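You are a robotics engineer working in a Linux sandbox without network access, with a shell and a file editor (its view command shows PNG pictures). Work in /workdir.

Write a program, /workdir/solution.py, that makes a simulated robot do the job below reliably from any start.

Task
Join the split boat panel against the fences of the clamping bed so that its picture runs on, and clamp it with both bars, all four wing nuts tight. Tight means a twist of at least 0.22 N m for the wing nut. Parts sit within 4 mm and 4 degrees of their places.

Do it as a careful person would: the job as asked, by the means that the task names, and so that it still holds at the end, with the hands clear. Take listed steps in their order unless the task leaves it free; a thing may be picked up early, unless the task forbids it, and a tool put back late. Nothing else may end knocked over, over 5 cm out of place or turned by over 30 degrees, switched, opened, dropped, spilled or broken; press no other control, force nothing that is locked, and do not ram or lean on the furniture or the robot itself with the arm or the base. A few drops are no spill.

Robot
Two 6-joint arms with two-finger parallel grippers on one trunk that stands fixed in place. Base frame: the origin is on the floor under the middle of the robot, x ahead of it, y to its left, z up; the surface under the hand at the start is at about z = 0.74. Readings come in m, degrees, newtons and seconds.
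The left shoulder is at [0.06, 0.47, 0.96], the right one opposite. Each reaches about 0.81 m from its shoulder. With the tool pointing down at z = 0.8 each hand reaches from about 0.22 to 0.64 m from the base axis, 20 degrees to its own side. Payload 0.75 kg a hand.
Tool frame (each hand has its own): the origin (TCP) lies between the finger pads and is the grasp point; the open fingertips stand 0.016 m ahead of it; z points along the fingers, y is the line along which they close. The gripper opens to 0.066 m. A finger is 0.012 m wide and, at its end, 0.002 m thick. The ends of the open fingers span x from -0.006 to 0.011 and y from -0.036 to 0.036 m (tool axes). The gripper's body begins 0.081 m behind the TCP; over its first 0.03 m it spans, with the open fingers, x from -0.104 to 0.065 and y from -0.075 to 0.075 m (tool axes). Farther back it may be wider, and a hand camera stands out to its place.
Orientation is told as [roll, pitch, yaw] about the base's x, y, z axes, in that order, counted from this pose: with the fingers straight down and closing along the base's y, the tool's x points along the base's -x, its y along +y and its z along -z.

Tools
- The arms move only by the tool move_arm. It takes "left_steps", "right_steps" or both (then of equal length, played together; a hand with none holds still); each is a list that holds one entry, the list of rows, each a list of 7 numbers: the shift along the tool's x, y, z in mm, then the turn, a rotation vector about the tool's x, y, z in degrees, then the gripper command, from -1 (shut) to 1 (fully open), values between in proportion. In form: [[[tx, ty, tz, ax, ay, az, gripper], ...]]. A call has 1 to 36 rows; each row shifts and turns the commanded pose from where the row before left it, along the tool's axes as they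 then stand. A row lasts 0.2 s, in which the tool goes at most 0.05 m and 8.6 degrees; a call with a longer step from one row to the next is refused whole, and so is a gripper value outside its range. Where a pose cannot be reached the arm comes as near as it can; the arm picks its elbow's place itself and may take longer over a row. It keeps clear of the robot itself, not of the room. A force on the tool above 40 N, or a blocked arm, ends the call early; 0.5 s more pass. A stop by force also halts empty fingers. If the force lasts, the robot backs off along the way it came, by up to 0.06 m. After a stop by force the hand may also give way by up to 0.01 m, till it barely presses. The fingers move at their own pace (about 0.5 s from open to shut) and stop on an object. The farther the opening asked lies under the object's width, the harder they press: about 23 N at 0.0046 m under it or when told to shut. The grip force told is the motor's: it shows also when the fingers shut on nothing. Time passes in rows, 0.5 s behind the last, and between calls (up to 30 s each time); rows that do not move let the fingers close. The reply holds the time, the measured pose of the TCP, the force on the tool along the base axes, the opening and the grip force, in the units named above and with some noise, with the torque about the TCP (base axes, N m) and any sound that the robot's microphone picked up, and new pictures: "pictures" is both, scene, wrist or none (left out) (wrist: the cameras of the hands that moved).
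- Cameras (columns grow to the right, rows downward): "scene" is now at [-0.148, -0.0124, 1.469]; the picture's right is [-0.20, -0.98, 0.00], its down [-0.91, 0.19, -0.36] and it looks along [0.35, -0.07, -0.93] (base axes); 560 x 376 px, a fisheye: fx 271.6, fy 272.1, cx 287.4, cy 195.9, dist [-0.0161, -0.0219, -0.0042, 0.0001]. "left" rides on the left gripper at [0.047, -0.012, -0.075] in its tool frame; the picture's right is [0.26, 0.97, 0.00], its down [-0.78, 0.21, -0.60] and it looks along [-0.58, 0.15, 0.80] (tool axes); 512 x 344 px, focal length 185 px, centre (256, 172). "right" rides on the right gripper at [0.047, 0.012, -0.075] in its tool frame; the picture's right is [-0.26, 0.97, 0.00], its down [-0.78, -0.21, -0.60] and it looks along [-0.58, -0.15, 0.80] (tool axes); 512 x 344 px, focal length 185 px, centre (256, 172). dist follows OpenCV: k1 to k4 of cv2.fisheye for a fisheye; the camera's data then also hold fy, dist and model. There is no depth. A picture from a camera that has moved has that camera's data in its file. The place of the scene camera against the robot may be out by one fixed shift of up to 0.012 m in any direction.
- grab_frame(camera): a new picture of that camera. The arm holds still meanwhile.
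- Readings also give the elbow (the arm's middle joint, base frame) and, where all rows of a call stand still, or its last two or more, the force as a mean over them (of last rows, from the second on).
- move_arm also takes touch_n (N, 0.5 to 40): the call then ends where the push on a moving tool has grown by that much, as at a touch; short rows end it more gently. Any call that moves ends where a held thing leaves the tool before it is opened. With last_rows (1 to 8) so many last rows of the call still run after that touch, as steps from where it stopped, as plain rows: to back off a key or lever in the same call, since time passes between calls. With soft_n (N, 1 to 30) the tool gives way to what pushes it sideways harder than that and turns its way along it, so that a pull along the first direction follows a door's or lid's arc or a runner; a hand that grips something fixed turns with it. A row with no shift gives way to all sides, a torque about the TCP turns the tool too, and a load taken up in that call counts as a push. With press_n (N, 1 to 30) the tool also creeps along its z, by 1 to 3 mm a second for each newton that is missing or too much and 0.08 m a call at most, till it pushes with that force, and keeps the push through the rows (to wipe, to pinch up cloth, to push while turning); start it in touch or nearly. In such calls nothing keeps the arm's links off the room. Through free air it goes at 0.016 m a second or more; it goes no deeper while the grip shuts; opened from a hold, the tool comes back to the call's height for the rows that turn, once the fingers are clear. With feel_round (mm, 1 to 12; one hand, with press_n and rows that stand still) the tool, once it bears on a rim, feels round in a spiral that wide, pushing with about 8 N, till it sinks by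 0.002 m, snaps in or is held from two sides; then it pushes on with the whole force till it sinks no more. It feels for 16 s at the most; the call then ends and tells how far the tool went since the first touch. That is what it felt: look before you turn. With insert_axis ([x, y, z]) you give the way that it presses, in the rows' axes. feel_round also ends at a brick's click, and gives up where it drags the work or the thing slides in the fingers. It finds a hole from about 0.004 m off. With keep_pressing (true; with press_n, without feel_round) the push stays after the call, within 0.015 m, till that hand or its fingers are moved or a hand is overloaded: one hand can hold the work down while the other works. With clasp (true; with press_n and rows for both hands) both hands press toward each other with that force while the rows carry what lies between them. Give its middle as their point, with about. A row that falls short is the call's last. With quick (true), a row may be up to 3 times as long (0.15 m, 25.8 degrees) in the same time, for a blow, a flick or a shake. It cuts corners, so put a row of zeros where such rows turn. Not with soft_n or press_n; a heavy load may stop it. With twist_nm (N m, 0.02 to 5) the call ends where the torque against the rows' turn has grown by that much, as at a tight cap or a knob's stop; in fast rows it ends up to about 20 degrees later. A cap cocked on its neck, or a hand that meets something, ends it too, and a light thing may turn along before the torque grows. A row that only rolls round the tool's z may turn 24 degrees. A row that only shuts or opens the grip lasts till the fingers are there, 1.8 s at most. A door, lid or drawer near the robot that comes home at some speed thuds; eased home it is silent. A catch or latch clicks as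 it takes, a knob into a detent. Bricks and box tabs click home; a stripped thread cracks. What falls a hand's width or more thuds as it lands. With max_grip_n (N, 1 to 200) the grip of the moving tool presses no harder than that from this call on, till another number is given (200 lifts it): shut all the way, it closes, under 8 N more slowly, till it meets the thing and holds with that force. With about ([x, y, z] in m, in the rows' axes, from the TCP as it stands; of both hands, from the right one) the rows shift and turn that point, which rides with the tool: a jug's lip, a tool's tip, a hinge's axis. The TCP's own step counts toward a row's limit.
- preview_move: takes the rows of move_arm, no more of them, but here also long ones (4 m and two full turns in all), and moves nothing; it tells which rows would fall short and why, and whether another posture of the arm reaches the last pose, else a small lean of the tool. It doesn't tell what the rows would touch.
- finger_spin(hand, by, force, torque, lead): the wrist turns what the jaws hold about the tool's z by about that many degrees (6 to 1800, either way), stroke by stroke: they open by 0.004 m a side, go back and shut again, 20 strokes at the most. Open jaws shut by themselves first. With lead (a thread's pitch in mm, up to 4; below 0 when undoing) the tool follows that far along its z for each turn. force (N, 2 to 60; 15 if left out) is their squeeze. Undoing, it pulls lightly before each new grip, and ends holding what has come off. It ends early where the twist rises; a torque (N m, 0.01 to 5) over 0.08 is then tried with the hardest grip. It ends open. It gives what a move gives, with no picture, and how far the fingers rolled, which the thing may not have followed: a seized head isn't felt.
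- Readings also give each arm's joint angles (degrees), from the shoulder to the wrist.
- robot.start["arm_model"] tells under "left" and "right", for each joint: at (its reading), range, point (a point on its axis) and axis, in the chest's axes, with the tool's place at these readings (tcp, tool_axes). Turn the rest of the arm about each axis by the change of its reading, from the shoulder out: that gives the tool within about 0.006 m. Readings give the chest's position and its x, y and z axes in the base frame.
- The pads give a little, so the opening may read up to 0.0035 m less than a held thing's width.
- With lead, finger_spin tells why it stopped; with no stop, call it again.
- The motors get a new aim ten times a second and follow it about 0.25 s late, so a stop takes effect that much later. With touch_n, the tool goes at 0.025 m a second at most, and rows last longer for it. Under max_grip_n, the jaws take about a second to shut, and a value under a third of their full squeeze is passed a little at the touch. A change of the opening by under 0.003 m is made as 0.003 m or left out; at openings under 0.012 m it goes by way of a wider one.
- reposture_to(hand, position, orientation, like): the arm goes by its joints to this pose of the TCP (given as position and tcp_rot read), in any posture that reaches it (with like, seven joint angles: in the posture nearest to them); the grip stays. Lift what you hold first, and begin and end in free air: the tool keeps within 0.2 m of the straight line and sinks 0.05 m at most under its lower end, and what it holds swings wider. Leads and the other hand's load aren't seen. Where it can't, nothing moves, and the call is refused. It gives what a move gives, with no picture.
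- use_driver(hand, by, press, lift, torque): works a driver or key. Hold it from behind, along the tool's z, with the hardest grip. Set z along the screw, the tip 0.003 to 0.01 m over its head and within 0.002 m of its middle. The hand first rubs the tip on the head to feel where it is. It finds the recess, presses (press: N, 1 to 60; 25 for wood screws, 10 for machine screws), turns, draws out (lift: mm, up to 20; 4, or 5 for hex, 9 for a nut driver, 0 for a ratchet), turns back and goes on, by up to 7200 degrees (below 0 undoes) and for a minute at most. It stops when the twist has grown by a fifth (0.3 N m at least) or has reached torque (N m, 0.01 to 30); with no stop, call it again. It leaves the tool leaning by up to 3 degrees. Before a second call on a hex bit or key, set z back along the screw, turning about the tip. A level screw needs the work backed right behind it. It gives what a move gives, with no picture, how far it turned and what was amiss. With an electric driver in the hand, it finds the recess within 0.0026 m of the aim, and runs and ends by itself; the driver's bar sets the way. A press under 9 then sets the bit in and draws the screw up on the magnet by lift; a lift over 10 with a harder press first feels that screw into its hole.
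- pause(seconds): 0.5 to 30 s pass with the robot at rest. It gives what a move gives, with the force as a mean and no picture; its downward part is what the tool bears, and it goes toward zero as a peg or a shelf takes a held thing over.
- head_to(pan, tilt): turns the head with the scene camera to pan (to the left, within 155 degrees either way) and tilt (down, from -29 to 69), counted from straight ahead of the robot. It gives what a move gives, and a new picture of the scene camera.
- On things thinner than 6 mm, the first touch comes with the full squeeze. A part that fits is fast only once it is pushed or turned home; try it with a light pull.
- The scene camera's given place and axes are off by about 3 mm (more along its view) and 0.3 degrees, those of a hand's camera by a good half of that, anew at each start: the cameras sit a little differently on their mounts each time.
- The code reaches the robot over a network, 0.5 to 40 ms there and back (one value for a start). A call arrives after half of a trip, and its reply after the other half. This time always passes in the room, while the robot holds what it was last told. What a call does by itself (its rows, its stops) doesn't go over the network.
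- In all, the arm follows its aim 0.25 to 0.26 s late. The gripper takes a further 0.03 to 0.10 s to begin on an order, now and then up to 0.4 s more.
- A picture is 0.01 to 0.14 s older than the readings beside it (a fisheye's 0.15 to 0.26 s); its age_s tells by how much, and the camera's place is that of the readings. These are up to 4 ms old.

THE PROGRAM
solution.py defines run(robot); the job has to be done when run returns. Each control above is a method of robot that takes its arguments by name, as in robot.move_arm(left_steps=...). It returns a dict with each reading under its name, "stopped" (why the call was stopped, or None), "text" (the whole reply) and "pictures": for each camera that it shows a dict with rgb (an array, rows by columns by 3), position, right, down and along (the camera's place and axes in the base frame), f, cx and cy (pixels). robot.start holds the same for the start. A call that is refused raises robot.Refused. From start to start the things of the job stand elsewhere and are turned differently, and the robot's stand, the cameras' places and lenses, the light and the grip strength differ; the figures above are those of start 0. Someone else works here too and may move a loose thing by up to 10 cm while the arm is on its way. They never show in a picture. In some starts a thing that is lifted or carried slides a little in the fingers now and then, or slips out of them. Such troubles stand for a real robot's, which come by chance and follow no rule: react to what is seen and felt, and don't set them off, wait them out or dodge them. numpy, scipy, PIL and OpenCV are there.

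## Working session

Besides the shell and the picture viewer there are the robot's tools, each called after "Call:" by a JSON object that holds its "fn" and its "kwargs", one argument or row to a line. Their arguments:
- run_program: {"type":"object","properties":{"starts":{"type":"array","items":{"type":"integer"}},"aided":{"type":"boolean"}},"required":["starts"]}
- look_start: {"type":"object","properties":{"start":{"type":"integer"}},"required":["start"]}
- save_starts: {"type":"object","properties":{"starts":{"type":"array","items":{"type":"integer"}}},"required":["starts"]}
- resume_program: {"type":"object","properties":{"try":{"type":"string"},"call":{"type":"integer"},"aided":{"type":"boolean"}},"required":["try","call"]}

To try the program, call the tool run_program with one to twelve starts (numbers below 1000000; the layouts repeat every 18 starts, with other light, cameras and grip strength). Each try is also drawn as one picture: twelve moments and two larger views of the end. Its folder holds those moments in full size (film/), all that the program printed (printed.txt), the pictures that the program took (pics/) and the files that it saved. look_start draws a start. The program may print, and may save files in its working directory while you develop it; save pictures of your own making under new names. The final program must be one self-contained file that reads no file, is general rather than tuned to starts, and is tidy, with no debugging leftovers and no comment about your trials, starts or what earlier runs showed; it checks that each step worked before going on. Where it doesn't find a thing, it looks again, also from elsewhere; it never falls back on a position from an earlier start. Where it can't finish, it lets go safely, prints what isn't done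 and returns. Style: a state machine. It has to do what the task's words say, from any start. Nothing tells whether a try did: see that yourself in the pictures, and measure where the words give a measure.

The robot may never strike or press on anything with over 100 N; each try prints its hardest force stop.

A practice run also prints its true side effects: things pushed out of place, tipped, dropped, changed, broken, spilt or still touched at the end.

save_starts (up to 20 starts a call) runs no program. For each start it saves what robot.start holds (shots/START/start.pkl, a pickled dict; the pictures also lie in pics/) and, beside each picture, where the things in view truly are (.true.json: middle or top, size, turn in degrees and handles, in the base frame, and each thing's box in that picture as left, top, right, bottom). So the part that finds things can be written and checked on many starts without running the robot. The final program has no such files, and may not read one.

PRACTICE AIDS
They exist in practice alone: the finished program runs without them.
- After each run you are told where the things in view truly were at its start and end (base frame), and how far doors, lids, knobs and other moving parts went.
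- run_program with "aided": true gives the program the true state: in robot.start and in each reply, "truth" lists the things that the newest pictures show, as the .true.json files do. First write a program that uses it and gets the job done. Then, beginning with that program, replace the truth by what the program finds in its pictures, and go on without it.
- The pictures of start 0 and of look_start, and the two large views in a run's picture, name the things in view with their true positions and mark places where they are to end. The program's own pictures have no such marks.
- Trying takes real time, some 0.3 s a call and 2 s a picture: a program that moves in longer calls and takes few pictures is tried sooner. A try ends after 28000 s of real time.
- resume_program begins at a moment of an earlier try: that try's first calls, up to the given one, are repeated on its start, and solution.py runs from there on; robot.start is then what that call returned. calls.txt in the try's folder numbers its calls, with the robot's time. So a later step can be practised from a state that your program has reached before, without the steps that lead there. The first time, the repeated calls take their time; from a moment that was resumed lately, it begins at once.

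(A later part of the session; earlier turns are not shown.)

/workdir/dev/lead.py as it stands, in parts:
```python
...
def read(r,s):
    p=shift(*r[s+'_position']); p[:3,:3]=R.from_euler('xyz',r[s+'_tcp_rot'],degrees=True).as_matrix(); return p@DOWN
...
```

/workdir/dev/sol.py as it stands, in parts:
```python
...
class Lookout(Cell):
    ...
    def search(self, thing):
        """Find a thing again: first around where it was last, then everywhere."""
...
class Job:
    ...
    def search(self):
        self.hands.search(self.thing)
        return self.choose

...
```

```bash
cd /workdir; cat src/65_hands.py src/90_job.py
```

```text
# ------------------------------------------------------------------------------------ handling

class Hands(Planner):
    """Takes, carries, sets down and pushes things."""

    def reach_for(self, arm, thing, hold):
        """Bring the open fingers before a thing; how tightly they will fit around it, and a picture."""
        extra, tightness = self.play_room(arm, thing, thing.pose, hold)
        if not extra:
            raise Trouble(f'there is no room to take the {thing.name} that way')
        self.call_on(arm).opening = min(hold.width + extra, FULL_OPENING)
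        self.travel(arm, arm.joints(thing.pose @ hold.onset @ shift(z=-APPROACH)), rest=2)
        return tightness, self.look(arm)

    def grasp(self, arm, thing, hold, tightness):
        tool, opening = thing.pose @ hold.onset, arm.opening
        arm.settle(tool @ shift(z=-18 * MM), 3 * MM)
        if tightness > WEDGING:
            arm.slide(tool, 6 * MM, rest=1, touching=True)
        else:
            arm.settle(tool, tries=2)
        miss = (inverse(arm.pose) @ tool)[:3, 3]
        arm.grip(0)
        if abs(arm.width + 1.5 * MM - hold.width) > 4 * MM:
            arm.grip(opening)
            raise Trouble(f'the fingers did not close on the {thing.name} as they should')
        thing.grip = shift(miss[0], 0, miss[2]) @ inverse(hold.pose)

    def take(self, arm, thing, hold):
        for _ in range(3):
            expected, (tightness, view) = thing.pose, self.reach_for(arm, thing, hold)
            if not self.track(thing, [view]):
                self.lose(thing)
            if apart(expected, thing.pose)[0] < 8 * MM:
                break
        self.grasp(arm, thing, hold, tightness)
        arm.load = thing
        arm.slide(shift(z=HOVER) @ arm.pose, 12 * MM)

    def bring(self, arm, pose):
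        """Carry the load to a pose in the air, and see how it sits in the hand there."""
        self.travel(arm, arm.joints(pose @ inverse(arm.load.grip), 1 * DEG), rest=2)
        self.measure_grip(arm)

    def set_down(self, arm, release, rest, snug=None):
        """Land the load at a pose, let it fall flat, slide it on by `snug` and let go; it should then lie at `rest`."""
        tool = release @ inverse(arm.load.grip)
        arm.settle(shift(z=12 * MM) @ tool, 2.5 * MM)
        arm.settle(shift(z=3 * MM) @ tool, tries=2)
        arm.slide(shift(z=-4 * MM) @ tool, 3 * MM, rest=1, touching=True)
        if snug is not None:
            arm.grip(arm.width + 7 * MM)
            arm.grip(0)
            arm.slide(shift(*snug + (arm.pose - tool)[2, 3] * Z) @ tool, 3 * MM, rest=1, touching=True)
        miss = (arm.pose @ arm.load.grip)[:2, 3] - release[:2, 3]
        self.let_go(arm, shift(*miss) @ rest)

    def put_aside(self, arm):
        """Set the load down at a free place; whether there is one in reach."""
        thing, others = arm.load, self.placed(arm.load) + self.doubted(arm.load)
        hold, places = Hold(inverse(thing.grip), arm.width + 1.5 * MM, 0, False), relays(thing, others)
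        costs = arm.strain(np.array([release for release, *_ in places]) @ hold.pose) + [cost for *_, cost in places]
        for k in np.argsort(costs)[:min(40, np.isfinite(costs).sum())]:
            release, rest, _ = places[k]
            above = arm.joints(shift(z=HOVER) @ release @ hold.pose)
            if self.play_room(arm, thing, release, hold)[1] < 1 and self.route(arm, above):
                self.travel(arm, above)
                self.set_down(arm, release, rest)
                return True
        return False

    def put_down(self, arm):
        """Lower the load onto what is beneath it, and let go."""
        others, points = self.placed(arm.load), carry(arm.load.pose, arm.load.model.skin)
        gap = np.min(points[:, 2] - from_above(others, points)[0])
        arm.dip(PAD, carry(arm.pose, PAD)[2] - gap - 2 * MM, 8 * MM)
        self.let_go(arm, arm.pose @ arm.load.grip)

    def let_go(self, arm, rest, extra=8 * MM):
        thing, arm.load = arm.load, None
        thing.pose, thing.close = rest, False
        arm.grip(min(arm.width + 1.5 * MM + extra, FULL_OPENING))
        self.withdraw(arm)

    def withdraw(self, arm):
        """Draw the empty fingers back the way they point; from close to the robot's body, up and away."""
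        if arm.width > arm.opening + 3 * MM:
            arm.grip(min(arm.width + 12 * MM, FULL_OPENING))
        try:
            way = arm.line(arm.pose @ shift(z=-35 * MM))
        except Trouble:
            way = [arm.q - np.eye(6)[1] * 4 * DEG]
        if arm.room(way[-1], [(BODY, self.base)]) > 0 and not arm.play(way, 15 * MM)['stopped']:
            return
        away = arm.joints(shift(*(Z + 0.5 * self.base[:3, 0]) * 40 * MM) @ arm.pose, 0.0)
        if away is None or arm.play([away], 48 * MM)['stopped']:
            raise Trouble(f'the {arm.side} hand is caught')

    def pushers(self, thing, point, way, distance):
        """Arms and poses in which the shut fingertips touch a point on a thing's side, the easiest first."""
        tips = np.concatenate([finger.skin for finger in FINGERS.values()])
        obstacles, found = self.scenery(thing), []
        for azimuth, lean, roll in every(range(-180, 180, 30), (0, 15, 30, 45), range(-180, 180, 45)).T * DEG:
            tool = aim(np.zeros(3), heading(way) + azimuth, lean, roll)
            points = carry(tool, tips)
            points[:, 2] -= (lowest := points[:, 2].min())
            front = max(points[points[:, 2] < 14 * MM], key=lambda spot: spot @ way)
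            tool = shift(*point - (front[0], front[1], lowest + 3 * MM)) @ tool
            for arm in self.arms:
                strain = max(arm.strain(shift(*way * along) @ tool) for along in (-8 * MM, distance + 8 * MM))
                travel = np.abs((arm.reach(tool)[0] - arm.q) * LEVERS).max()
                if np.isfinite(strain):
                    found.append((strain + 0.4 * travel + 0.2 * azimuth ** 2, arm, tool))
        for _, arm, tool in sorted(found, key=lambda option: option[0]):
            start = shift(*-way * 6 * MM) @ tool
            way_in = [arm.joints(pose) for pose in (shift(z=HOVER) @ start, start, shift(*way * distance) @ tool)]
            if all(q is not None and arm.room(q, obstacles, 0) > 4 * MM for q in way_in):
                yield arm, tool

    def push(self, thing, point, way, distance, beyond):
        """Push a point on a thing's side by a distance, to a stop, aiming a little beyond it."""
        arm, tool = next(self.pushers(thing, carry(thing.pose, point), way, distance), (None, None))
        if arm is None:
            raise Trouble(f'neither arm can push the {thing.name}')
        self.call_on(arm).opening = 0
        start, end = shift(*-way * 6 * MM) @ tool, shift(*way * distance) @ tool
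        self.travel(arm, arm.joints(shift(z=HOVER) @ start), rest=1)
        arm.settle(shift(z=15 * MM) @ start, 3 * MM)
        arm.settle(start, 2 * MM, 2)
        for more in (0, 2.5 * MM):
            arm.slide(shift(*way * (beyond + more)) @ end, 5 * MM, rest=1, touching=True)
            if (arm.pose[:3, 3] - end[:3, 3]) @ way > 0:
                break
        arm.slide(shift(*-way * 6 * MM) @ end, 10 * MM)
        arm.slide(shift(*-way * 6 * MM + HOVER * Z) @ end)
        thing.pose = shift(*way * distance) @ thing.pose


# ------------------------------------------------------------------------------------- the job

MOST_TROUBLES = 25
MOST_DRAW = 0.165           # for the work board to stay well on the table
MOST_SHIFT = 0.05           # to the left, for it to keep clear of what lies beside it
LEAST_REACH = 0.27          # how near to the robot a hand can take things


def piece_error(piece):
    """A piece's shift from its place and its turn from there."""
    home = PIECES[piece.name][1]
    return piece.pose[:3, 3] - home[:3, 3], to_six(inverse(home) @ piece.pose)[3:]


def side_of(piece, number):
    """The middle of a piece's side: 0 is its near end, 1 its right cut and 2 its far end."""
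    return piece.model.solids[0].rings[0][number:number + 2].mean(0) * (1, 1, 0)


def leeway(piece):
    """How many millimetres a piece may be off; a little more once it has often been pushed and measured."""
    return min(1.9 + 0.3 * piece.checks, 3.3)


def is_on_fence(piece):
    """Whether a piece has been measured so far ahead that its end must lie on the far fence."""
    return piece.checks > 0 and piece_error(piece)[0][0] > 0.5 * leeway(piece) * MM


def is_joined(piece):
    offset, turned = map(np.linalg.norm, piece_error(piece))
    return offset < leeway(piece) * MM and turned < 0.8 * leeway(piece) * DEG and not is_on_fence(piece)


def is_in_lane(piece):
    """Whether a piece lies on the bed where pushing will bring it home."""
    if not piece.known:
        return False
    offset, turned = piece_error(piece)
    return -30 * MM < offset[0] < 14 * MM and -40 * MM < offset[1] < 3 * MM and abs(offset[2]) < 5 * MM \
        and abs(turned[0]) < 3 * DEG and abs(turned[1]) < 4 * DEG and abs(turned[2]) < 10 * DEG


def is_before_board(thing):
    """Whether a thing lies or leans on the table between the robot and the work board."""
    x, _, z = carry(thing.pose, thing.model.corners).min(0)
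    return x < BOARD.low[0] and z < -5 * MM


class Job:
    """The state machine.  Each state is a method that does one step and returns the next state."""

    def __init__(self, robot):
        self.pieces = [Thing(name, model) for name, (model, _) in PIECES.items()]
        self.bars = [Thing('clamping bar', BAR) for _ in (NEAR, FAR)]
        self.nuts = [Thing('wing nut', NUT) for _ in STUDS]
        self.hands = Clamper(robot, self.pieces + self.bars + self.nuts)
        self.thing, self.goals, self.troubles = None, [], 0
        self.bed_place = None       # as it was found
        self.state, self.failed = self.get_ready, None

    def run(self):
        while self.state:
            try:
                self.state = self.state()
            except (Trouble, self.hands.robot.Refused) as trouble:
                print(f'Trouble: {trouble}.')
                self.troubles += 1
                self.failed, self.state = self.state, self.recover if self.troubles < MOST_TROUBLES + 4 else self.report

    def get_ready(self):
        self.hands.set_base(inverse(self.hands.find_bench()))
        self.hands.survey(self.hands.things, self.hands.calibrate())
        self.bed_place = self.hands.bed_place
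        return self.choose

    def choose(self):
        """Pick the next step from what is known."""
        if self.troubles >= MOST_TROUBLES:
            return self.next_for_board() or self.finish
        return self.next_for_pieces() or self.next_for_bars() or self.next_for_nuts(NEAR) \
            or self.next_for_nuts(FAR) or self.next_for_board() or self.finish

    def next_for_pieces(self):
        for self.thing in self.pieces:
            if not self.thing.known:
                return self.search
            if is_joined(self.thing):
                if not self.thing.close:
                    return self.check_pieces
            elif is_in_lane(self.thing) and self.thing.pushes < 6:
                return self.push_piece
            elif not self.is_covered():
                return self.lay_piece
        return None

    def next_for_bars(self):
        for x in (NEAR, FAR):
            if not self.bar_at(x):
                if x == FAR and self.should_draw(FAR):
                    return self.draw_board
                self.goals = [([level(x * MM, 0, STUD_TOP * MM, yaw * DEG) @ turn(0, tilt * DEG) @ shift(*-UNDERSIDE)],
                               (tilt / 5) ** 2) for yaw in (90, -90) for tilt in range(-18, 19, 3)]
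                return self.pick([bar for bar in self.bars if not seat_under(bar)], self.lay_bar)
            self.thing = self.bar_at(x)
            if not self.thing.close and not self.nuts_at(x):
                return self.check_bar
        return None

    def next_for_nuts(self, x):
        """A bar's two nuts are put on and run down, and then turned tight by turns, each of them twice."""
        pair = self.nuts_at(x)
        if len(pair) == 2 and all(nut.seatings > 1 for nut in pair):
            return None
        if self.should_draw(x):
            return self.draw_board
        if len(pair) == 1 and pair[0].strokes < FREE_STROKES and not pair[0].seatings:
            self.thing = pair[0]
            return self.spin_nut
        for _, y in STUDS[:2]:
            if (x, y) not in map(stud_under, pair):
                self.goals = [(level(x * MM, y * MM, STUD_TOP * MM, yaw * DEG - FIRST_TURN), 0) for yaw in range(0, 360, 15)]
                loose = [nut for nut in self.nuts if not stud_under(nut)]
                return self.pick([nut for nut in loose if not nut.known or nut.pose[1, 3] * y > 0] or loose, self.put_nut)
        self.thing, mate = sorted(pair, key=lambda nut: (nut.seatings, nut.tight, nut.strokes))
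        return self.tighten_nut if mate.seatings else self.run_nut_down

    def next_for_board(self):
        return self.return_board if np.linalg.norm(self.bed_place - self.hands.bed_place) > 22 * MM else None

    def room_to_draw(self):
        """How far the work board may come nearer and go to the left, leaving the loose things alone and in reach."""
        bars = [bar for bar in self.bars if not seat_under(bar)]
        if any(is_before_board(bar) for bar in bars if bar.known):
            return 0, 0
        loose = bars + [nut for nut in self.nuts if not stud_under(nut)]
        riding = [thing for thing in loose if thing.known and is_on_board(thing)]
        nearest = min([NEAR * MM - 0.06] + [thing.pose[0, 3] for thing in riding])
        left_is_free = all(thing in riding or (thing.known and thing.pose[1, 3] < 0) for thing in loose)
        x, y = self.hands.bed_place
        least_x, most_y = self.bed_place + (-MOST_DRAW, MOST_SHIFT)
        return x - max(least_x, LEAST_REACH - nearest), most_y - y if left_is_free else 0

    def best_draw(self):
        """The shortest slide of the work board that brings the far studs within easy reach, as far as there is room."""
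        nearer, left = np.maximum(self.room_to_draw(), 0)
        slides = every(np.linspace(-nearer, 0, 16), (0, left)).T
        return min(slides, key=lambda slide: self.hands.overreach(FAR, slide) + slide @ (-2, 50))

    def should_draw(self, x):
        """Whether the studs at x are too far off to work on, and the board is free to come nearer."""
        return self.hands.overreach(x) > 0.8 and np.linalg.norm(self.best_draw()) > 15 * MM

    def is_covered(self):
        """Whether a bar lies over the pieces."""
        return any(map(seat_under, self.bars))

    def bar_at(self, x):
        return next((bar for bar in self.bars if seat_under(bar) == x), None)

    def nuts_at(self, x):
        return [nut for nut in self.nuts if stud_under(nut) and stud_under(nut)[0] == x]

    def pick(self, things, state):
        """Of like things, go on with one that is missing or in the way, else with the easiest to bring to the goals."""
        def cost(thing):
            if not thing.known:
                return 30 * thing.troubles - 50
            in_the_way = is_before_board(thing) + 2 * (middle_of(thing)[2] > BED_TOP * MM)
            return self.hands.plan(thing, self.goals)[0] + thing.troubles - 20 * in_the_way

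        self.thing = min(things, key=cost) if len(things) > 1 else things[0]
        return self.search if not self.thing.known else state if self.thing.close else self.inspect

    def search(self):
        self.hands.search(self.thing)
        return self.choose

    def inspect(self):
        self.hands.inspect(self.thing, 0.15 if self.thing.model is NUT else 0.22)
        return self.choose

    def fetch(self):
        """Take the thing up.  Returns the transfer if it goes to a goal; a relay is finished here."""
        self.hands.cloth_give = min(self.thing.troubles // 2, 2) * 20 * MM
        _, steps = self.hands.plan(self.thing, self.goals)
        if not steps:
            raise Trouble(f'neither arm can bring the {self.thing.name} to its place')
        step = steps[0]
        self.hands.take(step.arm, self.thing, step.hold)
        if step.rest is None:
            return step
        self.hands.bring(step.arm, shift(z=HOVER) @ step.release)
        self.hands.set_down(step.arm, step.release, step.rest)
        return None

    def lay_piece(self):
        home = PIECES[self.thing.name][1]
        self.goals = [([shift(-6 * MM, -gap * MM) @ home], gap / 30) for gap in (14, 20, 27)]
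        if step := self.fetch():
            self.hands.bring(step.arm, shift(z=HOVER) @ step.release)
            self.hands.set_down(step.arm, step.release, step.release, 8 * MM * X)
            self.thing.pushes = self.thing.checks = 0
        return self.choose

    def push_piece(self):
        """Push a piece along its length, or else the row of pieces from its open side."""
        piece, (offset, turned) = self.thing, piece_error(self.thing)
        piece.pushes += 1
        beyond = (1 + piece.pushes) * MM
        if is_on_fence(piece):
            self.hands.push(piece, side_of(piece, 2) + 6 * MM * Z, -X, offset[0] + 5 * MM, 0)
        elif -offset[0] > max(2 * MM, 0.4 * -offset[1]) or (-offset[0] > -offset[1] and abs(turned[2]) < 1 * DEG):
            self.hands.push(piece, side_of(piece, 0), X, -offset[0], beyond)
        else:
            *_, last = itertools.takewhile(is_in_lane, self.pieces[self.pieces.index(piece):])
            self.hands.push(last, side_of(last, 1), Y, -piece_error(last)[0][1], beyond)
        return self.check_pieces

    def check_pieces(self):
        laid = [piece for piece in self.pieces if is_in_lane(piece) or piece is self.thing]
        for piece in laid:
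            piece.pose = level(*piece.pose[:2, 3], PIECES[piece.name][1][2, 3], heading(piece.pose[:3, 0]))
            piece.checks += 1
        for self.thing in self.hands.check(laid, (4, 4, 0.15), (0.2, 0.1, 3)):
            self.thing.close = self.is_covered()
            if not self.thing.close:
                self.hands.lose(self.thing)
        return self.choose

    def lay_bar(self):
        if step := self.fetch():
            self.hands.lay_on_studs(step.arm, step.release)
            self.unsettle()
        return self.choose

    def check_bar(self):
        if self.hands.check([self.thing], (2, 2, 6), (2, 3, 1)):
            self.hands.lose(self.thing)
        if x := seat_under(self.thing):
            self.thing.pose = BAR_SEATS[x]
        return self.choose

    def put_nut(self):
        if step := self.fetch():
            self.hands.start_nut(step.arm, step.release)
        return self.choose

    def spin_nut(self):
        """A bar's first nut is run down to just over it."""
        self.hands.turn_nut(self.thing, FREE_STROKES)
        return self.choose

    def run_nut_down(self):
        """The second nut levers the bar up against the first, so it is turned back till the bar lies flat."""
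        self.hands.turn_nut(self.thing, slack=75 * DEG)
        return self.choose

    def tighten_nut(self):
        self.hands.turn_nut(self.thing)
        return self.choose

    def draw_board(self):
        """Draw the work nearer, so that the hands can stand upright over the far studs."""
        self.hands.slide_board(self.bar_at(NEAR), self.best_draw())
        self.unsettle()
        return self.choose

    def return_board(self):
        self.hands.slide_board(self.bar_at(NEAR), self.bed_place - (4 * MM, 0) - self.hands.bed_place)
        return self.choose

    def unsettle(self):
        """The loose things have to be looked at again."""
        clamped = any(nut.tight for nut in self.nuts)
        for thing in self.nuts if clamped else self.nuts + self.pieces:
            thing.close = False

    def recover(self):
        """After a trouble: empty the hands, bring them clear, and doubt what was believed."""
        hands = self.hands
        for arm in hands.arms:
            if thing := arm.load:
                hands.placed()
                if arm.width < 4 * MM:
                    arm.load = None
                elif self.failed == self.recover or not hands.put_aside(arm):
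                    hands.put_down(arm)
                thing.known = False
            if arm.room(arm.q, hands.obstacles(arm)) < 12 * MM:
                hands.withdraw(arm)
        if self.bed_place is None:
            return self.get_ready if self.troubles < MOST_TROUBLES else self.report
        self.unsettle()
        self.thing.close, self.thing.troubles = False, self.thing.troubles + 1
        if self.failed != self.recover:
            hands.check_bench()
        return self.choose if self.thing.known or self.troubles >= MOST_TROUBLES else self.search

    def finish(self):
        for arm in self.hands.arms:
            self.hands.park(arm)
        return self.report

    def report(self):
        lacks = [f'the {piece.name} is not joined' for piece in self.pieces if not (piece.known and is_joined(piece))]
        lacks += ['a bar is not on its studs' for x in (NEAR, FAR) if not self.bar_at(x)]
        lacks += ['a wing nut is not tight' for nut in self.nuts if not (stud_under(nut) and nut.tight)]
        if self.bed_place is not None and self.next_for_board():
            lacks.append('the work board is not back in its place')
        print('Not done: ' + '; '.join(lacks) + '.' if lacks else 'The panel is joined and clamped.')


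def run(robot):
    Job(robot).run()
```

```bash
cd /workdir; cat dev/dev.py | head -120; cat dev/sm.sh; cat dev/lg.sh; grep -n "start_nut" -A14 runs/052_start127/out.txt | cut -c1-170 | head -60
```

```text
"dev-only: tracing and checkpoints around the real program"
from dbg import *
from rec import *
import os
def P(p): return '(%.1f,%.1f,%.1f|%.1f/%.1f)'%(*p[:3,3]/MM,heading(p[:3,0])/DEG,np.arccos(np.clip(p[2,2],-1,1))/DEG)
ROBOT=[None]
def say(*a): r=ROBOT[0]; print('%4d %5.0f'%(r.n,r.t),*a)
def trace(cls,name,before=None,after=None):
    f=getattr(cls,name)
    def g(s,*a,**k):
        if before: before(s,*a,**k)
        r=f(s,*a,**k)
        if after: after(s,r,*a,**k)
        return r
    g.__name__=name; setattr(cls,name,g)
def truth(job,kind):
    r=ROBOT[0]; T=getattr(r,'truth',{}); bed=T.get('clamping bed')
    if not bed: return ''
    b=np.r_[bed[0]['centre'][:2],.752]
    return ' TRUE '+' '.join('(%d,%d,%d|%d/%d)'%(*np.round((np.array(x['centre'])-b)/MM),x['yaw'],x.get('tilt',0)) for x in T.get(kind,[]))
LAST={}
_fit=sol.fit_pose
def fit_pose(*a,**k):
    f=_fit(*a,**k); LAST['fit']=f; LAST.setdefault('shares',[]).append(f.share); return f
sol.fit_pose=fit_pose
def F(): f=LAST.get('fit'); return 's%.2f n%d'%(f.share,f.count) if f else ''
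def install():
    trace(Lookout,'identify',after=lambda s,r,v,T:say('identify',*[t.name[:3]+(P(t.pose) if t.known else '?') for t in T]))
    trace(Lookout,'track',after=lambda s,r,t,*a:say('  track' if r else '  TRACK FAILED',t.name,P(t.pose),F(),truth(s,t.name)))
    trace(Lookout,'register',after=lambda s,r,*a:say('  register',to_six(LAST['fit'].pose)*[1e3,1e3,1e3,57,57,57],F()))
    def mg0(s,arm,*a): LAST['grip']=arm.load.grip
    trace(Lookout,'measure_grip',mg0,lambda s,r,arm,*a:say('  grip change',to_six(shift(*-PAD)@arm.load.grip@inverse(LAST['grip'])@shift(*PAD))*[1e3,1e3,1e3,57,57,57],F(),'w %.1f'%(arm.width/MM),P(arm.pose@arm.load.grip),truth(s,arm.load.name)))
    def pl(s,r,t,g):
        pose=t.pose; out=[]
        for st in r[1]: out.append('%s w%d %d>%d %s'%(st.arm.side[0]+' skew'*int(apart(st.hold.skew,ORIGIN)[1]>.01),st.hold.width/MM,lean_of(pose@st.hold.onset)/DEG,lean_of(st.release@st.hold.pose)/DEG,P(st.release))); pose=st.rest
        say('plan',t.name,P(t.pose),'%.1f'%r[0],' ; '.join(out))
    trace(Planner,'plan',after=pl)
    trace(Hands,'let_go',lambda s,arm,rest,*a:say('  let go',P(arm.pose@arm.load.grip)))
    trace(Hands,'push',lambda s,t,p,w,d,b:say('push',t.name,w,'%.1f'%(d/MM)),lambda s,r,*a:say('  by',*['%s lean %d'%(r.side,lean_of(r.pose)/DEG) for r in s.arms if r.pose[2,3]<.12]))
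    trace(Arm,'settle',after=lambda s,r,g,*a,**k:VERBOSE and say('    settle',(s.pose[:3,3]-g[:3,3])/MM,'%.1f'%(apart(s.pose,g)[1]/DEG)))
    def ck(job):
        for a in job.hands.arms: assert not a.load
        save(job,ROBOT[0],'c%d'%ROBOT[0].n)
    trace(Job,'choose',ck)
    def rec(s):
        say('recover',F()); LAST['troubles']=LAST.get('troubles',0)+1
        if LAST['troubles']>CAP['troubles']: raise RuntimeError('dev cap')
    trace(Job,'recover',rec)
    def late(*a,**k):
        LAST.setdefault('t0',ROBOT[0].t)
        if ROBOT[0].t-LAST['t0']>CAP['time']: raise RuntimeError('dev time cap')
    trace(Cell,'look',late)
    trace(Arm,'take_aim',after=lambda s,r,g,p,*a:VERBOSE and say('    aimed',((s.finely(g,p)-s.q)[3:]*s.linkage.hand/MM)))
    trace(Arm,'dip',lambda s,p,h,*a,**k:LAST.update(z=carry(s.pose,p)),lambda s,r,p,h,*a,**k:VERBOSE and say('    dip from',LAST['z']/MM,'asked %.1f got'%(h/MM),carry(s.pose,p)/MM,'F',s.force,'w %.1f'%(s.width/MM)))
    trace(Clamper,'guide',after=lambda s,r,arm,poses,*a:say('    guide asked',P(poses[-1]),'got',P(arm.pose@arm.load.grip),'F',arm.force,'tw %.2f'%arm.twist))
    trace(Arm,'roll',after=lambda s,r,a,*b,**k:VERBOSE and say('    roll %.0f -> %.1f lead %.1f tw %.2f'%(a/DEG,s.rolled/DEG,(s.command-s.q)[5]*s.linkage.sense/DEG,s.twist),carry(s.pose,FINGERTIPS)/MM,'w %.1f'%(s.width/MM)))
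    trace(Clamper,'find_wings',after=lambda s,r,arm,n:say('  wings',P(n.pose),'s%.2f'%max(LAST['shares'][-12:]),'lean %d'%(lean_of(arm.pose)/DEG),arm.side,truth(s,n.name)))
    trace(Clamper,'turn_nut',after=lambda s,r,n,*a,**k:say('TURNED',stud_under(n),n.strokes))
    trace(Lookout,'follow_bench',after=lambda s,r,m:say('  bench moved',P(m),F(),'now',inverse(s.base)[:2,3]/MM,getattr(ROBOT[0],'truth',{}).get('clamping bed',[{}])[0].get('centre')))
    trace(Arm,'haul',after=lambda s,r,g:say('  hauled',s.side,(s.pose[:3,3]-g[:3,3])/MM,'lean %d'%(lean_of(s.pose)/DEG)))
CAP=dict(troubles=8,time=2700)
VERBOSE=True
install(); Cell.cloth_give=0
def start(robot,resume=None,then=None):
    with recorded(robot) as robot:
        ROBOT[0]=robot
        if resume:
            job=load(robot,'/workdir/runs/%s/c%d.ck'%resume); robot.n=resume[1]
            job.state=job.choose; job.failed=None
            (then or Job.run)(job)
        else: Job(robot).run()
        say('END')
_long=sol.fit_long
def fit_long(*a):
    fits=_long(*a); VERBOSE and say('    fits',*['%s s%.2f w%.2f'%(P(f.pose),f.share,f.worth) for f in sorted(fits,key=lambda f:-f.worth)[:2]]); return fits
sol.fit_long=fit_long
# summary of runs: sh dev/sm.sh 031 042
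for n in $(seq -f %03g $1 ${2:-$1}); do for d in /workdir/runs/${n}_*; do s=${d##*start}; echo "== ${d##*/} L$((s%18)) $(tail -1 $d/out.txt) T=$(grep -c TURNED $d/out.txt)"; grep -A1 'Trouble:' $d/out.txt | grep -v '^--' | grep -v '^sol' | awk '/^Trouble/{t=$0;next} {print "  ",$1,$2,t}' | cut -c1-150; grep 'Error\|END\|Not done\|joined and' $d/out.txt | grep -v raise| cut -c1-200; done; done
# sh dev/lg.sh RUN a b [width]
awk -v a=$2 -v b=$3 '{n=($1=="#")?$2:$1} n+0>0{c=n+0} c>=a&&c<=b' /workdir/runs/$1/out.txt | grep -v ' roll [-]*[12][0-9][0-9] ' | grep -v "^ *# [0-9]* None \['stops so far[^']*'\]$" | uniq | sed 's/; the commanded pose.*//; s/  */ /g' | cut -c1-${4:-190}
```

```bash
cd /workdir; grep -n "dip from" runs/052_start127/out.txt | sed -n 8,24p | cut -c1-170
cat > /tmp/lift.py <<'E'
import glob,re,numpy as np
rows=[]
for f in sorted(glob.glob('/workdir/runs/04[89]_*/out.txt')+glob.glob('/workdir/runs/05[012]_*/out.txt')):
    L=open(f).read().split('\n')
    for i,l in enumerate(L):
        m=re.search(r'dip from \[(.*?)\] asked (\S+) got \[(.*?)\]',l)
        if not m: continue
        a=np.array(m[1].split(),float); g=np.array(m[3].split(),float); h=float(m[2])
        if abs(h-a[2]-7)<.15:
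            rows.append((f.split('/')[-2],l.split()[0],a,g))
import sys
sys.path.insert(0,'/workdir/dev')
import sol
S=np.array(sol.STUDS); print(S, sol.STUD_TOP)
out=[]
for r,n,a,g in rows:
    off=np.linalg.norm(S-a[:2],axis=1).min(); off2=np.linalg.norm(S-g[:2],axis=1).min()
    out.append((g[2]-a[2],off,off2,a[2],r,n))
out.sort()
print(len(out))
print(np.histogram([o[0] for o in out],np.arange(-1,10,.5)))
for o in out:
    if o[0]>1.5 or o[1]>3: print('rise %.1f off %.1f %.1f z %.1f %s %s'%o)
E
cd dev; python3 - < /tmp/lift.py
```

```text
186: 317   543     dip from [-55.21 114.83  70.22] asked 77.2 got [-55.23 114.87  70.29] F [ 7.  -8.3 -7.6] w 17.2
187: 318   544     dip from [-55.23 114.87  70.29] asked 70.2 got [-55.23 114.87  70.29] F [ 5.7 -7.7 -7.7] w 17.2
241: 391   674     dip from [ -53.88 -114.44   72.24] asked 63.0 got [ -54.44 -114.67   68.17] F [ 0.3 -0.5  7.1] w 17.2
243: 393   678     dip from [ -53.54 -115.32   68.15] asked 75.2 got [ -53.7  -115.34   68.35] F [ 9.7 10.8 -8. ] w 17.2
244: 394   678     dip from [ -53.7  -115.34   68.35] asked 68.2 got [ -53.7  -115.34   68.35] F [ 9.3 11.3 -7.8] w 17.2
334: 526   919     dip from [ 55.4  114.24  72.02] asked 63.0 got [ 55.52 114.55  69.14] F [-14.8  11.1   5.8] w 17.2
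336: 528   923     dip from [ 55.42 115.21  68.9 ] asked 75.9 got [ 55.41 115.26  69.  ] F [ 17.4 -12.2  -5.6] w 17.2
337: 529   924     dip from [ 55.41 115.26  69.  ] asked 68.9 got [ 55.41 115.26  69.  ] F [ 17.8 -12.3  -5.7] w 17.2
383: 621  1092     dip from [  56.31 -114.05   75.57] asked 63.0 got [  54.55 -115.58   67.6 ] F [-6.2 -4.9  5.7] w 17.3
385: 623  1096     dip from [  54.25 -115.22   67.42] asked 74.4 got [  54.37 -114.02   70.62] F [12.5 10.  -9.4] w 17.3
390: 632  1106     dip from [  55.16 -115.28   68.41] asked 63.0 got [  55.55 -115.44   68.03] F [-16.6 -11.9  -3.3] w 17.3
392: 634  1110     dip from [  56.63 -114.44   68.41] asked 75.4 got [  57.02 -112.34   74.36] F [ 16.6  16.1 -10.6] w 17.2
439: 672  1180     dip from [  55.87 -114.32   72.78] asked 63.0 got [  54.58 -114.91   68.  ] F [-11.1  -7.8   3.1] w 17.2
443: 674  1184     dip from [  54.66 -114.72   67.53] asked 74.5 got [  54.53 -114.65   68.04] F [  0.6   0.1 -10.5] w 17.2
445: 675  1185     dip from [  54.53 -114.65   68.04] asked 67.5 got [  55.1  -114.47   67.41] F [2.1 1.2 9.9] w 17.2
[[ -55  115]
 [ -55 -115]
 [  55  115]
 [  55 -115]] 69
349
(array([ 0, 36, 91,  8,  1,  3,  1,  2,  2,  1, 11, 16, 12, 17, 11, 27, 16,
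       12, 20, 21, 10]), array([-1. , -0.5,  0. ,  0.5,  1. ,  1.5,  2. ,  2.5,  3. ,  3.5,  4. ,
        4.5,  5. ,  5.5,  6. ,  6.5,  7. ,  7.5,  8. ,  8.5,  9. ,  9.5]))
rise 1.2 off 7.1 6.6 z 70.5 052_start142 457
rise 1.5 off 1.3 2.7 z 68.4 048_start105 416
rise 1.5 off 1.9 1.4 z 68.3 052_start141 605
rise 2.4 off 0.8 1.1 z 69.4 048_start98 597
rise 2.5 off 5.4 5.9 z 72.5 049_start120 740
rise 2.7 off 1.0 1.3 z 68.5 048_start100 558
rise 3.0 off 3.1 2.3 z 70.4 052_start132 751
rise 3.2 off 0.8 1.2 z 67.4 052_start127 623
rise 3.7 off 5.3 5.2 z 70.9 052_start130 471
rise 4.0 off 5.3 6.0 z 72.2 052_start132 834
rise 4.1 off 0.7 2.1 z 68.0 049_start118 339
rise 4.1 off 2.6 1.6 z 71.4 052_start137 456
rise 4.1 off 6.2 5.4 z 70.8 052_start126 534
rise 4.1 off 6.6 7.0 z 72.7 052_start132 825
rise 4.2 off 4.8 5.5 z 71.0 049_start96 788
rise 4.2 off 6.1 5.5 z 69.8 052_start126 744
rise 4.3 off 7.2 6.2 z 70.8 049_start117 1176
rise 4.3 off 4.7 5.3 z 70.9 052_start132 769
rise 4.4 off 0.7 1.8 z 69.0 052_start130 639
rise 4.5 off 1.3 2.8 z 70.3 049_start112 340
rise 4.6 off 6.2 6.0 z 71.4 049_start117 1196
rise 4.6 off 1.1 1.7 z 65.5 048_start104 677
rise 4.6 off 2.5 3.8 z 71.2 052_start132 843
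rise 4.7 off 4.3 4.9 z 71.8 049_start117 903
rise 4.7 off 5.7 5.9 z 71.2 052_start137 817
rise 4.7 off 4.4 2.6 z 70.8 049_start120 445
rise 4.7 off 5.4 4.7 z 71.1 048_start104 769
rise 4.7 off 5.4 5.9 z 70.2 049_start125 377
rise 4.7 off 6.4 7.8 z 73.0 049_start118 806
rise 4.8 off 3.8 4.4 z 70.0 049_start108 453
rise 4.8 off 4.3 5.9 z 71.4 049_start120 455
rise 4.8 off 4.1 5.7 z 73.0 049_start120 759
rise 4.9 off 7.3 6.6 z 71.5 049_start117 1115
rise 4.9 off 7.2 7.2 z 72.3 049_start117 1314
rise 5.0 off 1.9 2.0 z 70.5 049_start112 331
rise 5.0 off 1.4 1.5 z 70.7 048_start103 615
rise 5.0 off 1.8 2.7 z 72.9 049_start99 888
rise 5.1 off 3.5 3.2 z 72.4 049_start117 1294
rise 5.1 off 5.7 6.6 z 71.7 048_start97 377
rise 5.1 off 1.3 0.9 z 71.9 048_start100 549
rise 5.2 off 2.9 4.6 z 71.9 049_start99 971
rise 5.2 off 4.7 6.6 z 68.9 052_start135 702
rise 5.2 off 2.8 3.7 z 71.8 049_start117 891
rise 5.3 off 4.2 5.4 z 72.7 048_start97 367
rise 5.3 off 1.5 2.6 z 71.9 049_start117 1167
rise 5.3 off 6.5 7.7 z 72.8 049_start120 797
rise 5.3 off 0.8 2.4 z 70.3 052_start126 754
rise 5.4 off 4.2 5.9 z 71.4 052_start132 816
rise 5.5 off 1.8 4.3 z 70.3 052_start131 788
rise 5.6 off 5.2 6.0 z 73.1 049_start120 778
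rise 5.6 off 1.1 1.5 z 73.1 049_start117 1363
rise 5.6 off 0.9 1.9 z 70.9 048_start97 758
rise 5.6 off 3.5 5.0 z 72.7 049_start99 915
rise 5.7 off 3.8 3.9 z 66.8 049_start117 424
rise 5.7 off 1.1 2.2 z 70.6 052_start137 827
rise 5.7 off 2.0 2.0 z 72.2 049_start117 1352
rise 5.7 off 1.5 1.4 z 71.0 052_start138 428
rise 5.8 off 1.9 2.8 z 71.6 048_start98 689
rise 5.9 off 4.1 5.0 z 70.8 049_start112 349
rise 5.9 off 4.8 5.2 z 70.6 052_start153 496
rise 5.9 off 2.3 4.9 z 70.5 052_start131 797
rise 6.0 off 1.7 3.3 z 68.4 052_start127 634
rise 6.0 off 5.3 6.9 z 71.9 049_start120 824
rise 6.0 off 2.1 3.6 z 67.3 049_start118 348
rise 6.0 off 5.0 5.6 z 70.5 049_start96 798
rise 6.1 off 3.5 4.4 z 71.6 048_start98 680
rise 6.1 off 3.6 4.3 z 71.6 052_start153 775
rise 6.1 off 1.3 2.9 z 70.1 048_start98 374
rise 6.2 off 2.4 4.4 z 71.8 052_start137 447
rise 6.2 off 4.7 4.5 z 71.0 048_start97 749
rise 6.3 off 0.9 1.0 z 73.7 049_start112 702
rise 6.4 off 3.5 3.6 z 72.0 049_start117 940
rise 6.4 off 3.7 4.2 z 71.4 048_start97 768
rise 6.4 off 2.5 3.7 z 70.6 048_start98 365
rise 6.4 off 3.6 3.9 z 70.7 048_start97 740
rise 6.5 off 6.9 8.8 z 71.7 049_start99 962
rise 6.5 off 2.8 3.1 z 71.5 049_start117 1060
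rise 6.5 off 2.9 3.6 z 70.9 049_start117 968
rise 6.5 off 3.3 3.0 z 70.1 052_start132 806
rise 6.6 off 3.3 4.6 z 71.7 052_start137 549
rise 6.6 off 2.4 2.7 z 70.8 049_start117 1146
rise 6.6 off 4.6 6.7 z 70.5 049_start125 485
rise 6.6 off 1.6 1.6 z 70.6 049_start117 1157
rise 6.6 off 3.1 4.5 z 69.7 052_start133 401
rise 6.6 off 3.7 4.0 z 72.8 052_start132 797
rise 6.7 off 3.7 5.5 z 72.1 052_start137 540
rise 6.7 off 2.7 3.9 z 72.8 049_start120 788
rise 6.7 off 5.6 6.8 z 72.1 049_start117 1303
rise 6.7 off 3.0 3.6 z 74.5 052_start132 788
rise 6.8 off 7.9 8.7 z 74.9 049_start118 795
rise 6.8 off 1.8 4.1 z 70.1 052_start142 437
rise 6.8 off 4.5 6.5 z 70.7 052_start130 480
rise 6.8 off 4.4 4.1 z 71.5 049_start117 1040
rise 6.8 off 2.3 4.3 z 72.1 052_start137 558
rise 6.8 off 3.4 5.3 z 70.0 052_start126 446
rise 6.9 off 4.1 5.4 z 70.6 049_start125 784
rise 6.9 off 0.6 2.0 z 72.3 049_start112 684
rise 6.9 off 4.7 5.4 z 71.1 052_start142 446
rise 6.9 off 5.3 7.2 z 69.9 048_start106 516
rise 6.9 off 3.3 3.8 z 66.3 049_start117 415
rise 6.9 off 1.0 1.9 z 70.3 052_start133 410
rise 6.9 off 6.2 5.7 z 71.9 049_start117 1105
rise 7.0 off 4.0 4.7 z 71.2 049_start120 850
rise 7.0 off 4.9 5.5 z 73.3 049_start118 713
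rise 7.0 off 2.3 4.6 z 72.1 049_start118 890
rise 7.0 off 4.2 5.5 z 72.0 049_start117 538
rise 7.0 off 1.9 0.7 z 69.4 052_start132 760
rise 7.1 off 2.9 5.8 z 70.8 052_start126 437
rise 7.2 off 2.0 2.8 z 72.4 049_start99 869
rise 7.2 off 4.7 5.5 z 70.0 052_start142 416
rise 7.3 off 3.4 5.1 z 71.5 052_start132 742
rise 7.3 off 3.9 5.1 z 70.9 049_start117 1002
rise 7.3 off 4.0 4.7 z 71.9 049_start118 439
rise 7.3 off 1.8 3.3 z 72.4 049_start99 908
rise 7.3 off 4.1 4.1 z 72.2 049_start117 1088
rise 7.3 off 2.2 4.6 z 69.4 052_start126 734
rise 7.4 off 6.1 6.5 z 73.0 049_start112 713
rise 7.4 off 2.7 3.4 z 74.1 049_start117 1332
rise 7.5 off 2.7 3.8 z 72.5 049_start120 750
rise 7.6 off 3.7 4.2 z 70.9 052_start142 405
rise 7.6 off 3.4 3.6 z 71.0 049_start117 1187
rise 7.7 off 4.6 6.9 z 71.5 049_start118 448
rise 7.7 off 3.1 4.9 z 71.1 048_start101 439
rise 7.8 off 1.2 2.2 z 72.2 049_start118 704
rise 7.8 off 1.3 2.2 z 71.4 049_start117 853
rise 7.9 off 2.2 2.4 z 70.8 052_start138 409
rise 7.9 off 3.3 5.0 z 70.9 049_start125 476
rise 7.9 off 4.5 5.9 z 74.9 049_start118 836
rise 7.9 off 1.9 2.7 z 73.0 049_start117 1393
rise 8.0 off 1.6 3.9 z 67.7 048_start107 656
rise 8.0 off 4.6 3.8 z 68.4 052_start135 692
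rise 8.0 off 5.3 7.1 z 72.7 049_start118 899
rise 8.1 off 3.9 5.7 z 72.5 049_start112 693
rise 8.1 off 5.0 6.7 z 71.2 052_start126 544
rise 8.1 off 3.5 4.2 z 74.3 049_start118 749
rise 8.1 off 2.9 3.9 z 71.2 049_start117 881
rise 8.2 off 5.9 7.6 z 70.1 048_start106 525
rise 8.2 off 6.3 3.8 z 71.5 052_start132 779
rise 8.2 off 6.7 8.2 z 75.2 049_start118 826
rise 8.3 off 4.4 6.0 z 71.5 049_start120 806
rise 8.3 off 4.9 6.3 z 71.7 049_start120 842
rise 8.3 off 3.2 3.8 z 69.9 048_start100 569
rise 8.4 off 0.3 2.1 z 71.0 049_start117 959
rise 8.4 off 6.0 7.2 z 71.2 052_start130 648
rise 8.4 off 1.2 3.1 z 68.3 052_start141 594
rise 8.4 off 6.4 7.3 z 75.2 049_start118 786
rise 8.5 off 0.8 2.8 z 70.9 049_start117 527
rise 8.5 off 4.7 6.5 z 73.2 049_start120 769
rise 8.5 off 2.2 2.3 z 71.9 049_start117 1136
rise 8.5 off 3.0 4.7 z 71.4 052_start126 550
rise 8.5 off 0.6 1.5 z 71.5 049_start109 594
rise 8.5 off 0.8 0.7 z 72.1 049_start117 872
rise 8.5 off 1.1 3.7 z 70.8 052_start138 418
rise 8.5 off 1.7 3.6 z 71.2 052_start126 560
rise 8.6 off 2.7 4.8 z 71.8 049_start118 457
rise 8.6 off 3.9 5.8 z 70.2 052_start126 428
rise 8.6 off 1.0 1.0 z 70.5 049_start117 949
rise 8.6 off 1.4 3.2 z 73.7 049_start118 722
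rise 8.6 off 4.7 5.6 z 68.6 049_start117 738
rise 8.6 off 5.1 7.5 z 71.3 052_start142 615
rise 8.7 off 3.2 4.4 z 70.6 049_start108 462
rise 8.7 off 3.9 6.0 z 71.0 049_start118 466
rise 8.8 off 1.6 3.7 z 70.2 052_start137 438
rise 8.8 off 3.3 2.9 z 71.5 049_start117 1095
rise 8.8 off 6.5 6.9 z 74.6 049_start118 845
rise 8.8 off 1.5 4.2 z 71.2 052_start142 395
rise 8.8 off 4.6 6.1 z 71.6 052_start137 569
rise 8.8 off 5.4 6.8 z 71.2 052_start153 505
rise 8.9 off 1.5 2.7 z 71.7 049_start117 1255
rise 8.9 off 2.8 4.9 z 71.3 049_start117 984
rise 8.9 off 0.2 1.0 z 70.9 049_start117 974
rise 9.0 off 1.2 2.5 z 71.4 049_start117 1125
rise 9.1 off 3.2 4.5 z 72.4 049_start117 1276
rise 9.2 off 9.0 9.8 z 74.6 049_start118 777
rise 9.2 off 3.8 5.7 z 74.1 049_start118 731
rise 9.2 off 3.4 5.3 z 73.5 049_start118 817
rise 9.2 off 3.9 4.5 z 72.2 049_start117 863
rise 9.3 off 2.4 4.4 z 71.0 048_start104 780
rise 9.3 off 3.0 4.5 z 72.7 049_start117 1323
rise 9.4 off 1.4 4.6 z 69.9 052_start142 427
rise 9.4 off 4.7 6.1 z 71.5 049_start117 1236
rise 9.5 off 5.5 8.9 z 71.6 049_start120 833
rise 9.6 off 6.3 7.6 z 72.5 049_start117 922
rise 9.8 off 3.7 1.0 z 72.8 049_start117 1383
rise 9.8 off 4.4 7.0 z 71.5 049_start99 953
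rise 9.8 off 3.5 6.7 z 68.4 049_start120 623
rise 9.8 off 4.5 7.7 z 71.6 052_start142 605
rise 9.9 off 3.1 5.4 z 72.1 049_start117 1285
rise 10.0 off 2.9 2.6 z 70.6 049_start117 993
rise 10.1 off 4.2 5.2 z 71.5 049_start117 912
rise 10.1 off 7.6 9.7 z 74.8 049_start118 854
rise 10.2 off 3.1 3.1 z 70.8 052_start130 655
rise 10.3 off 1.8 3.8 z 74.0 049_start118 758
rise 10.3 off 8.7 11.6 z 71.2 049_start120 815
rise 10.5 off 2.5 5.8 z 68.7 049_start120 633
rise 10.5 off 2.5 4.0 z 70.8 049_start99 897
rise 10.5 off 1.5 4.6 z 70.5 048_start101 430
rise 10.6 off 2.8 7.5 z 71.5 052_start142 385
rise 10.6 off 4.8 7.2 z 74.1 049_start118 740
rise 10.8 off 2.2 3.8 z 72.3 049_start117 1079
rise 11.0 off 5.2 6.8 z 71.7 049_start117 931
rise 11.1 off 4.0 4.9 z 72.8 049_start117 1267
rise 11.2 off 6.4 8.1 z 71.7 049_start99 944
rise 11.4 off 4.6 3.5 z 73.3 049_start117 1342
rise 11.5 off 1.9 3.4 z 72.8 049_start99 925
rise 11.5 off 2.8 5.3 z 70.7 048_start101 421
rise 12.0 off 3.3 4.7 z 71.8 049_start117 1069
rise 12.1 off 1.4 2.9 z 72.6 049_start117 1374
rise 12.1 off 2.0 3.9 z 72.7 049_start99 878
rise 12.4 off 3.3 5.9 z 72.6 049_start117 1051
rise 12.9 off 5.4 7.5 z 75.1 049_start118 768
rise 13.6 off 3.8 5.8 z 72.2 049_start99 935
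rise 13.8 off 2.0 4.7 z 72.8 049_start117 1246
```

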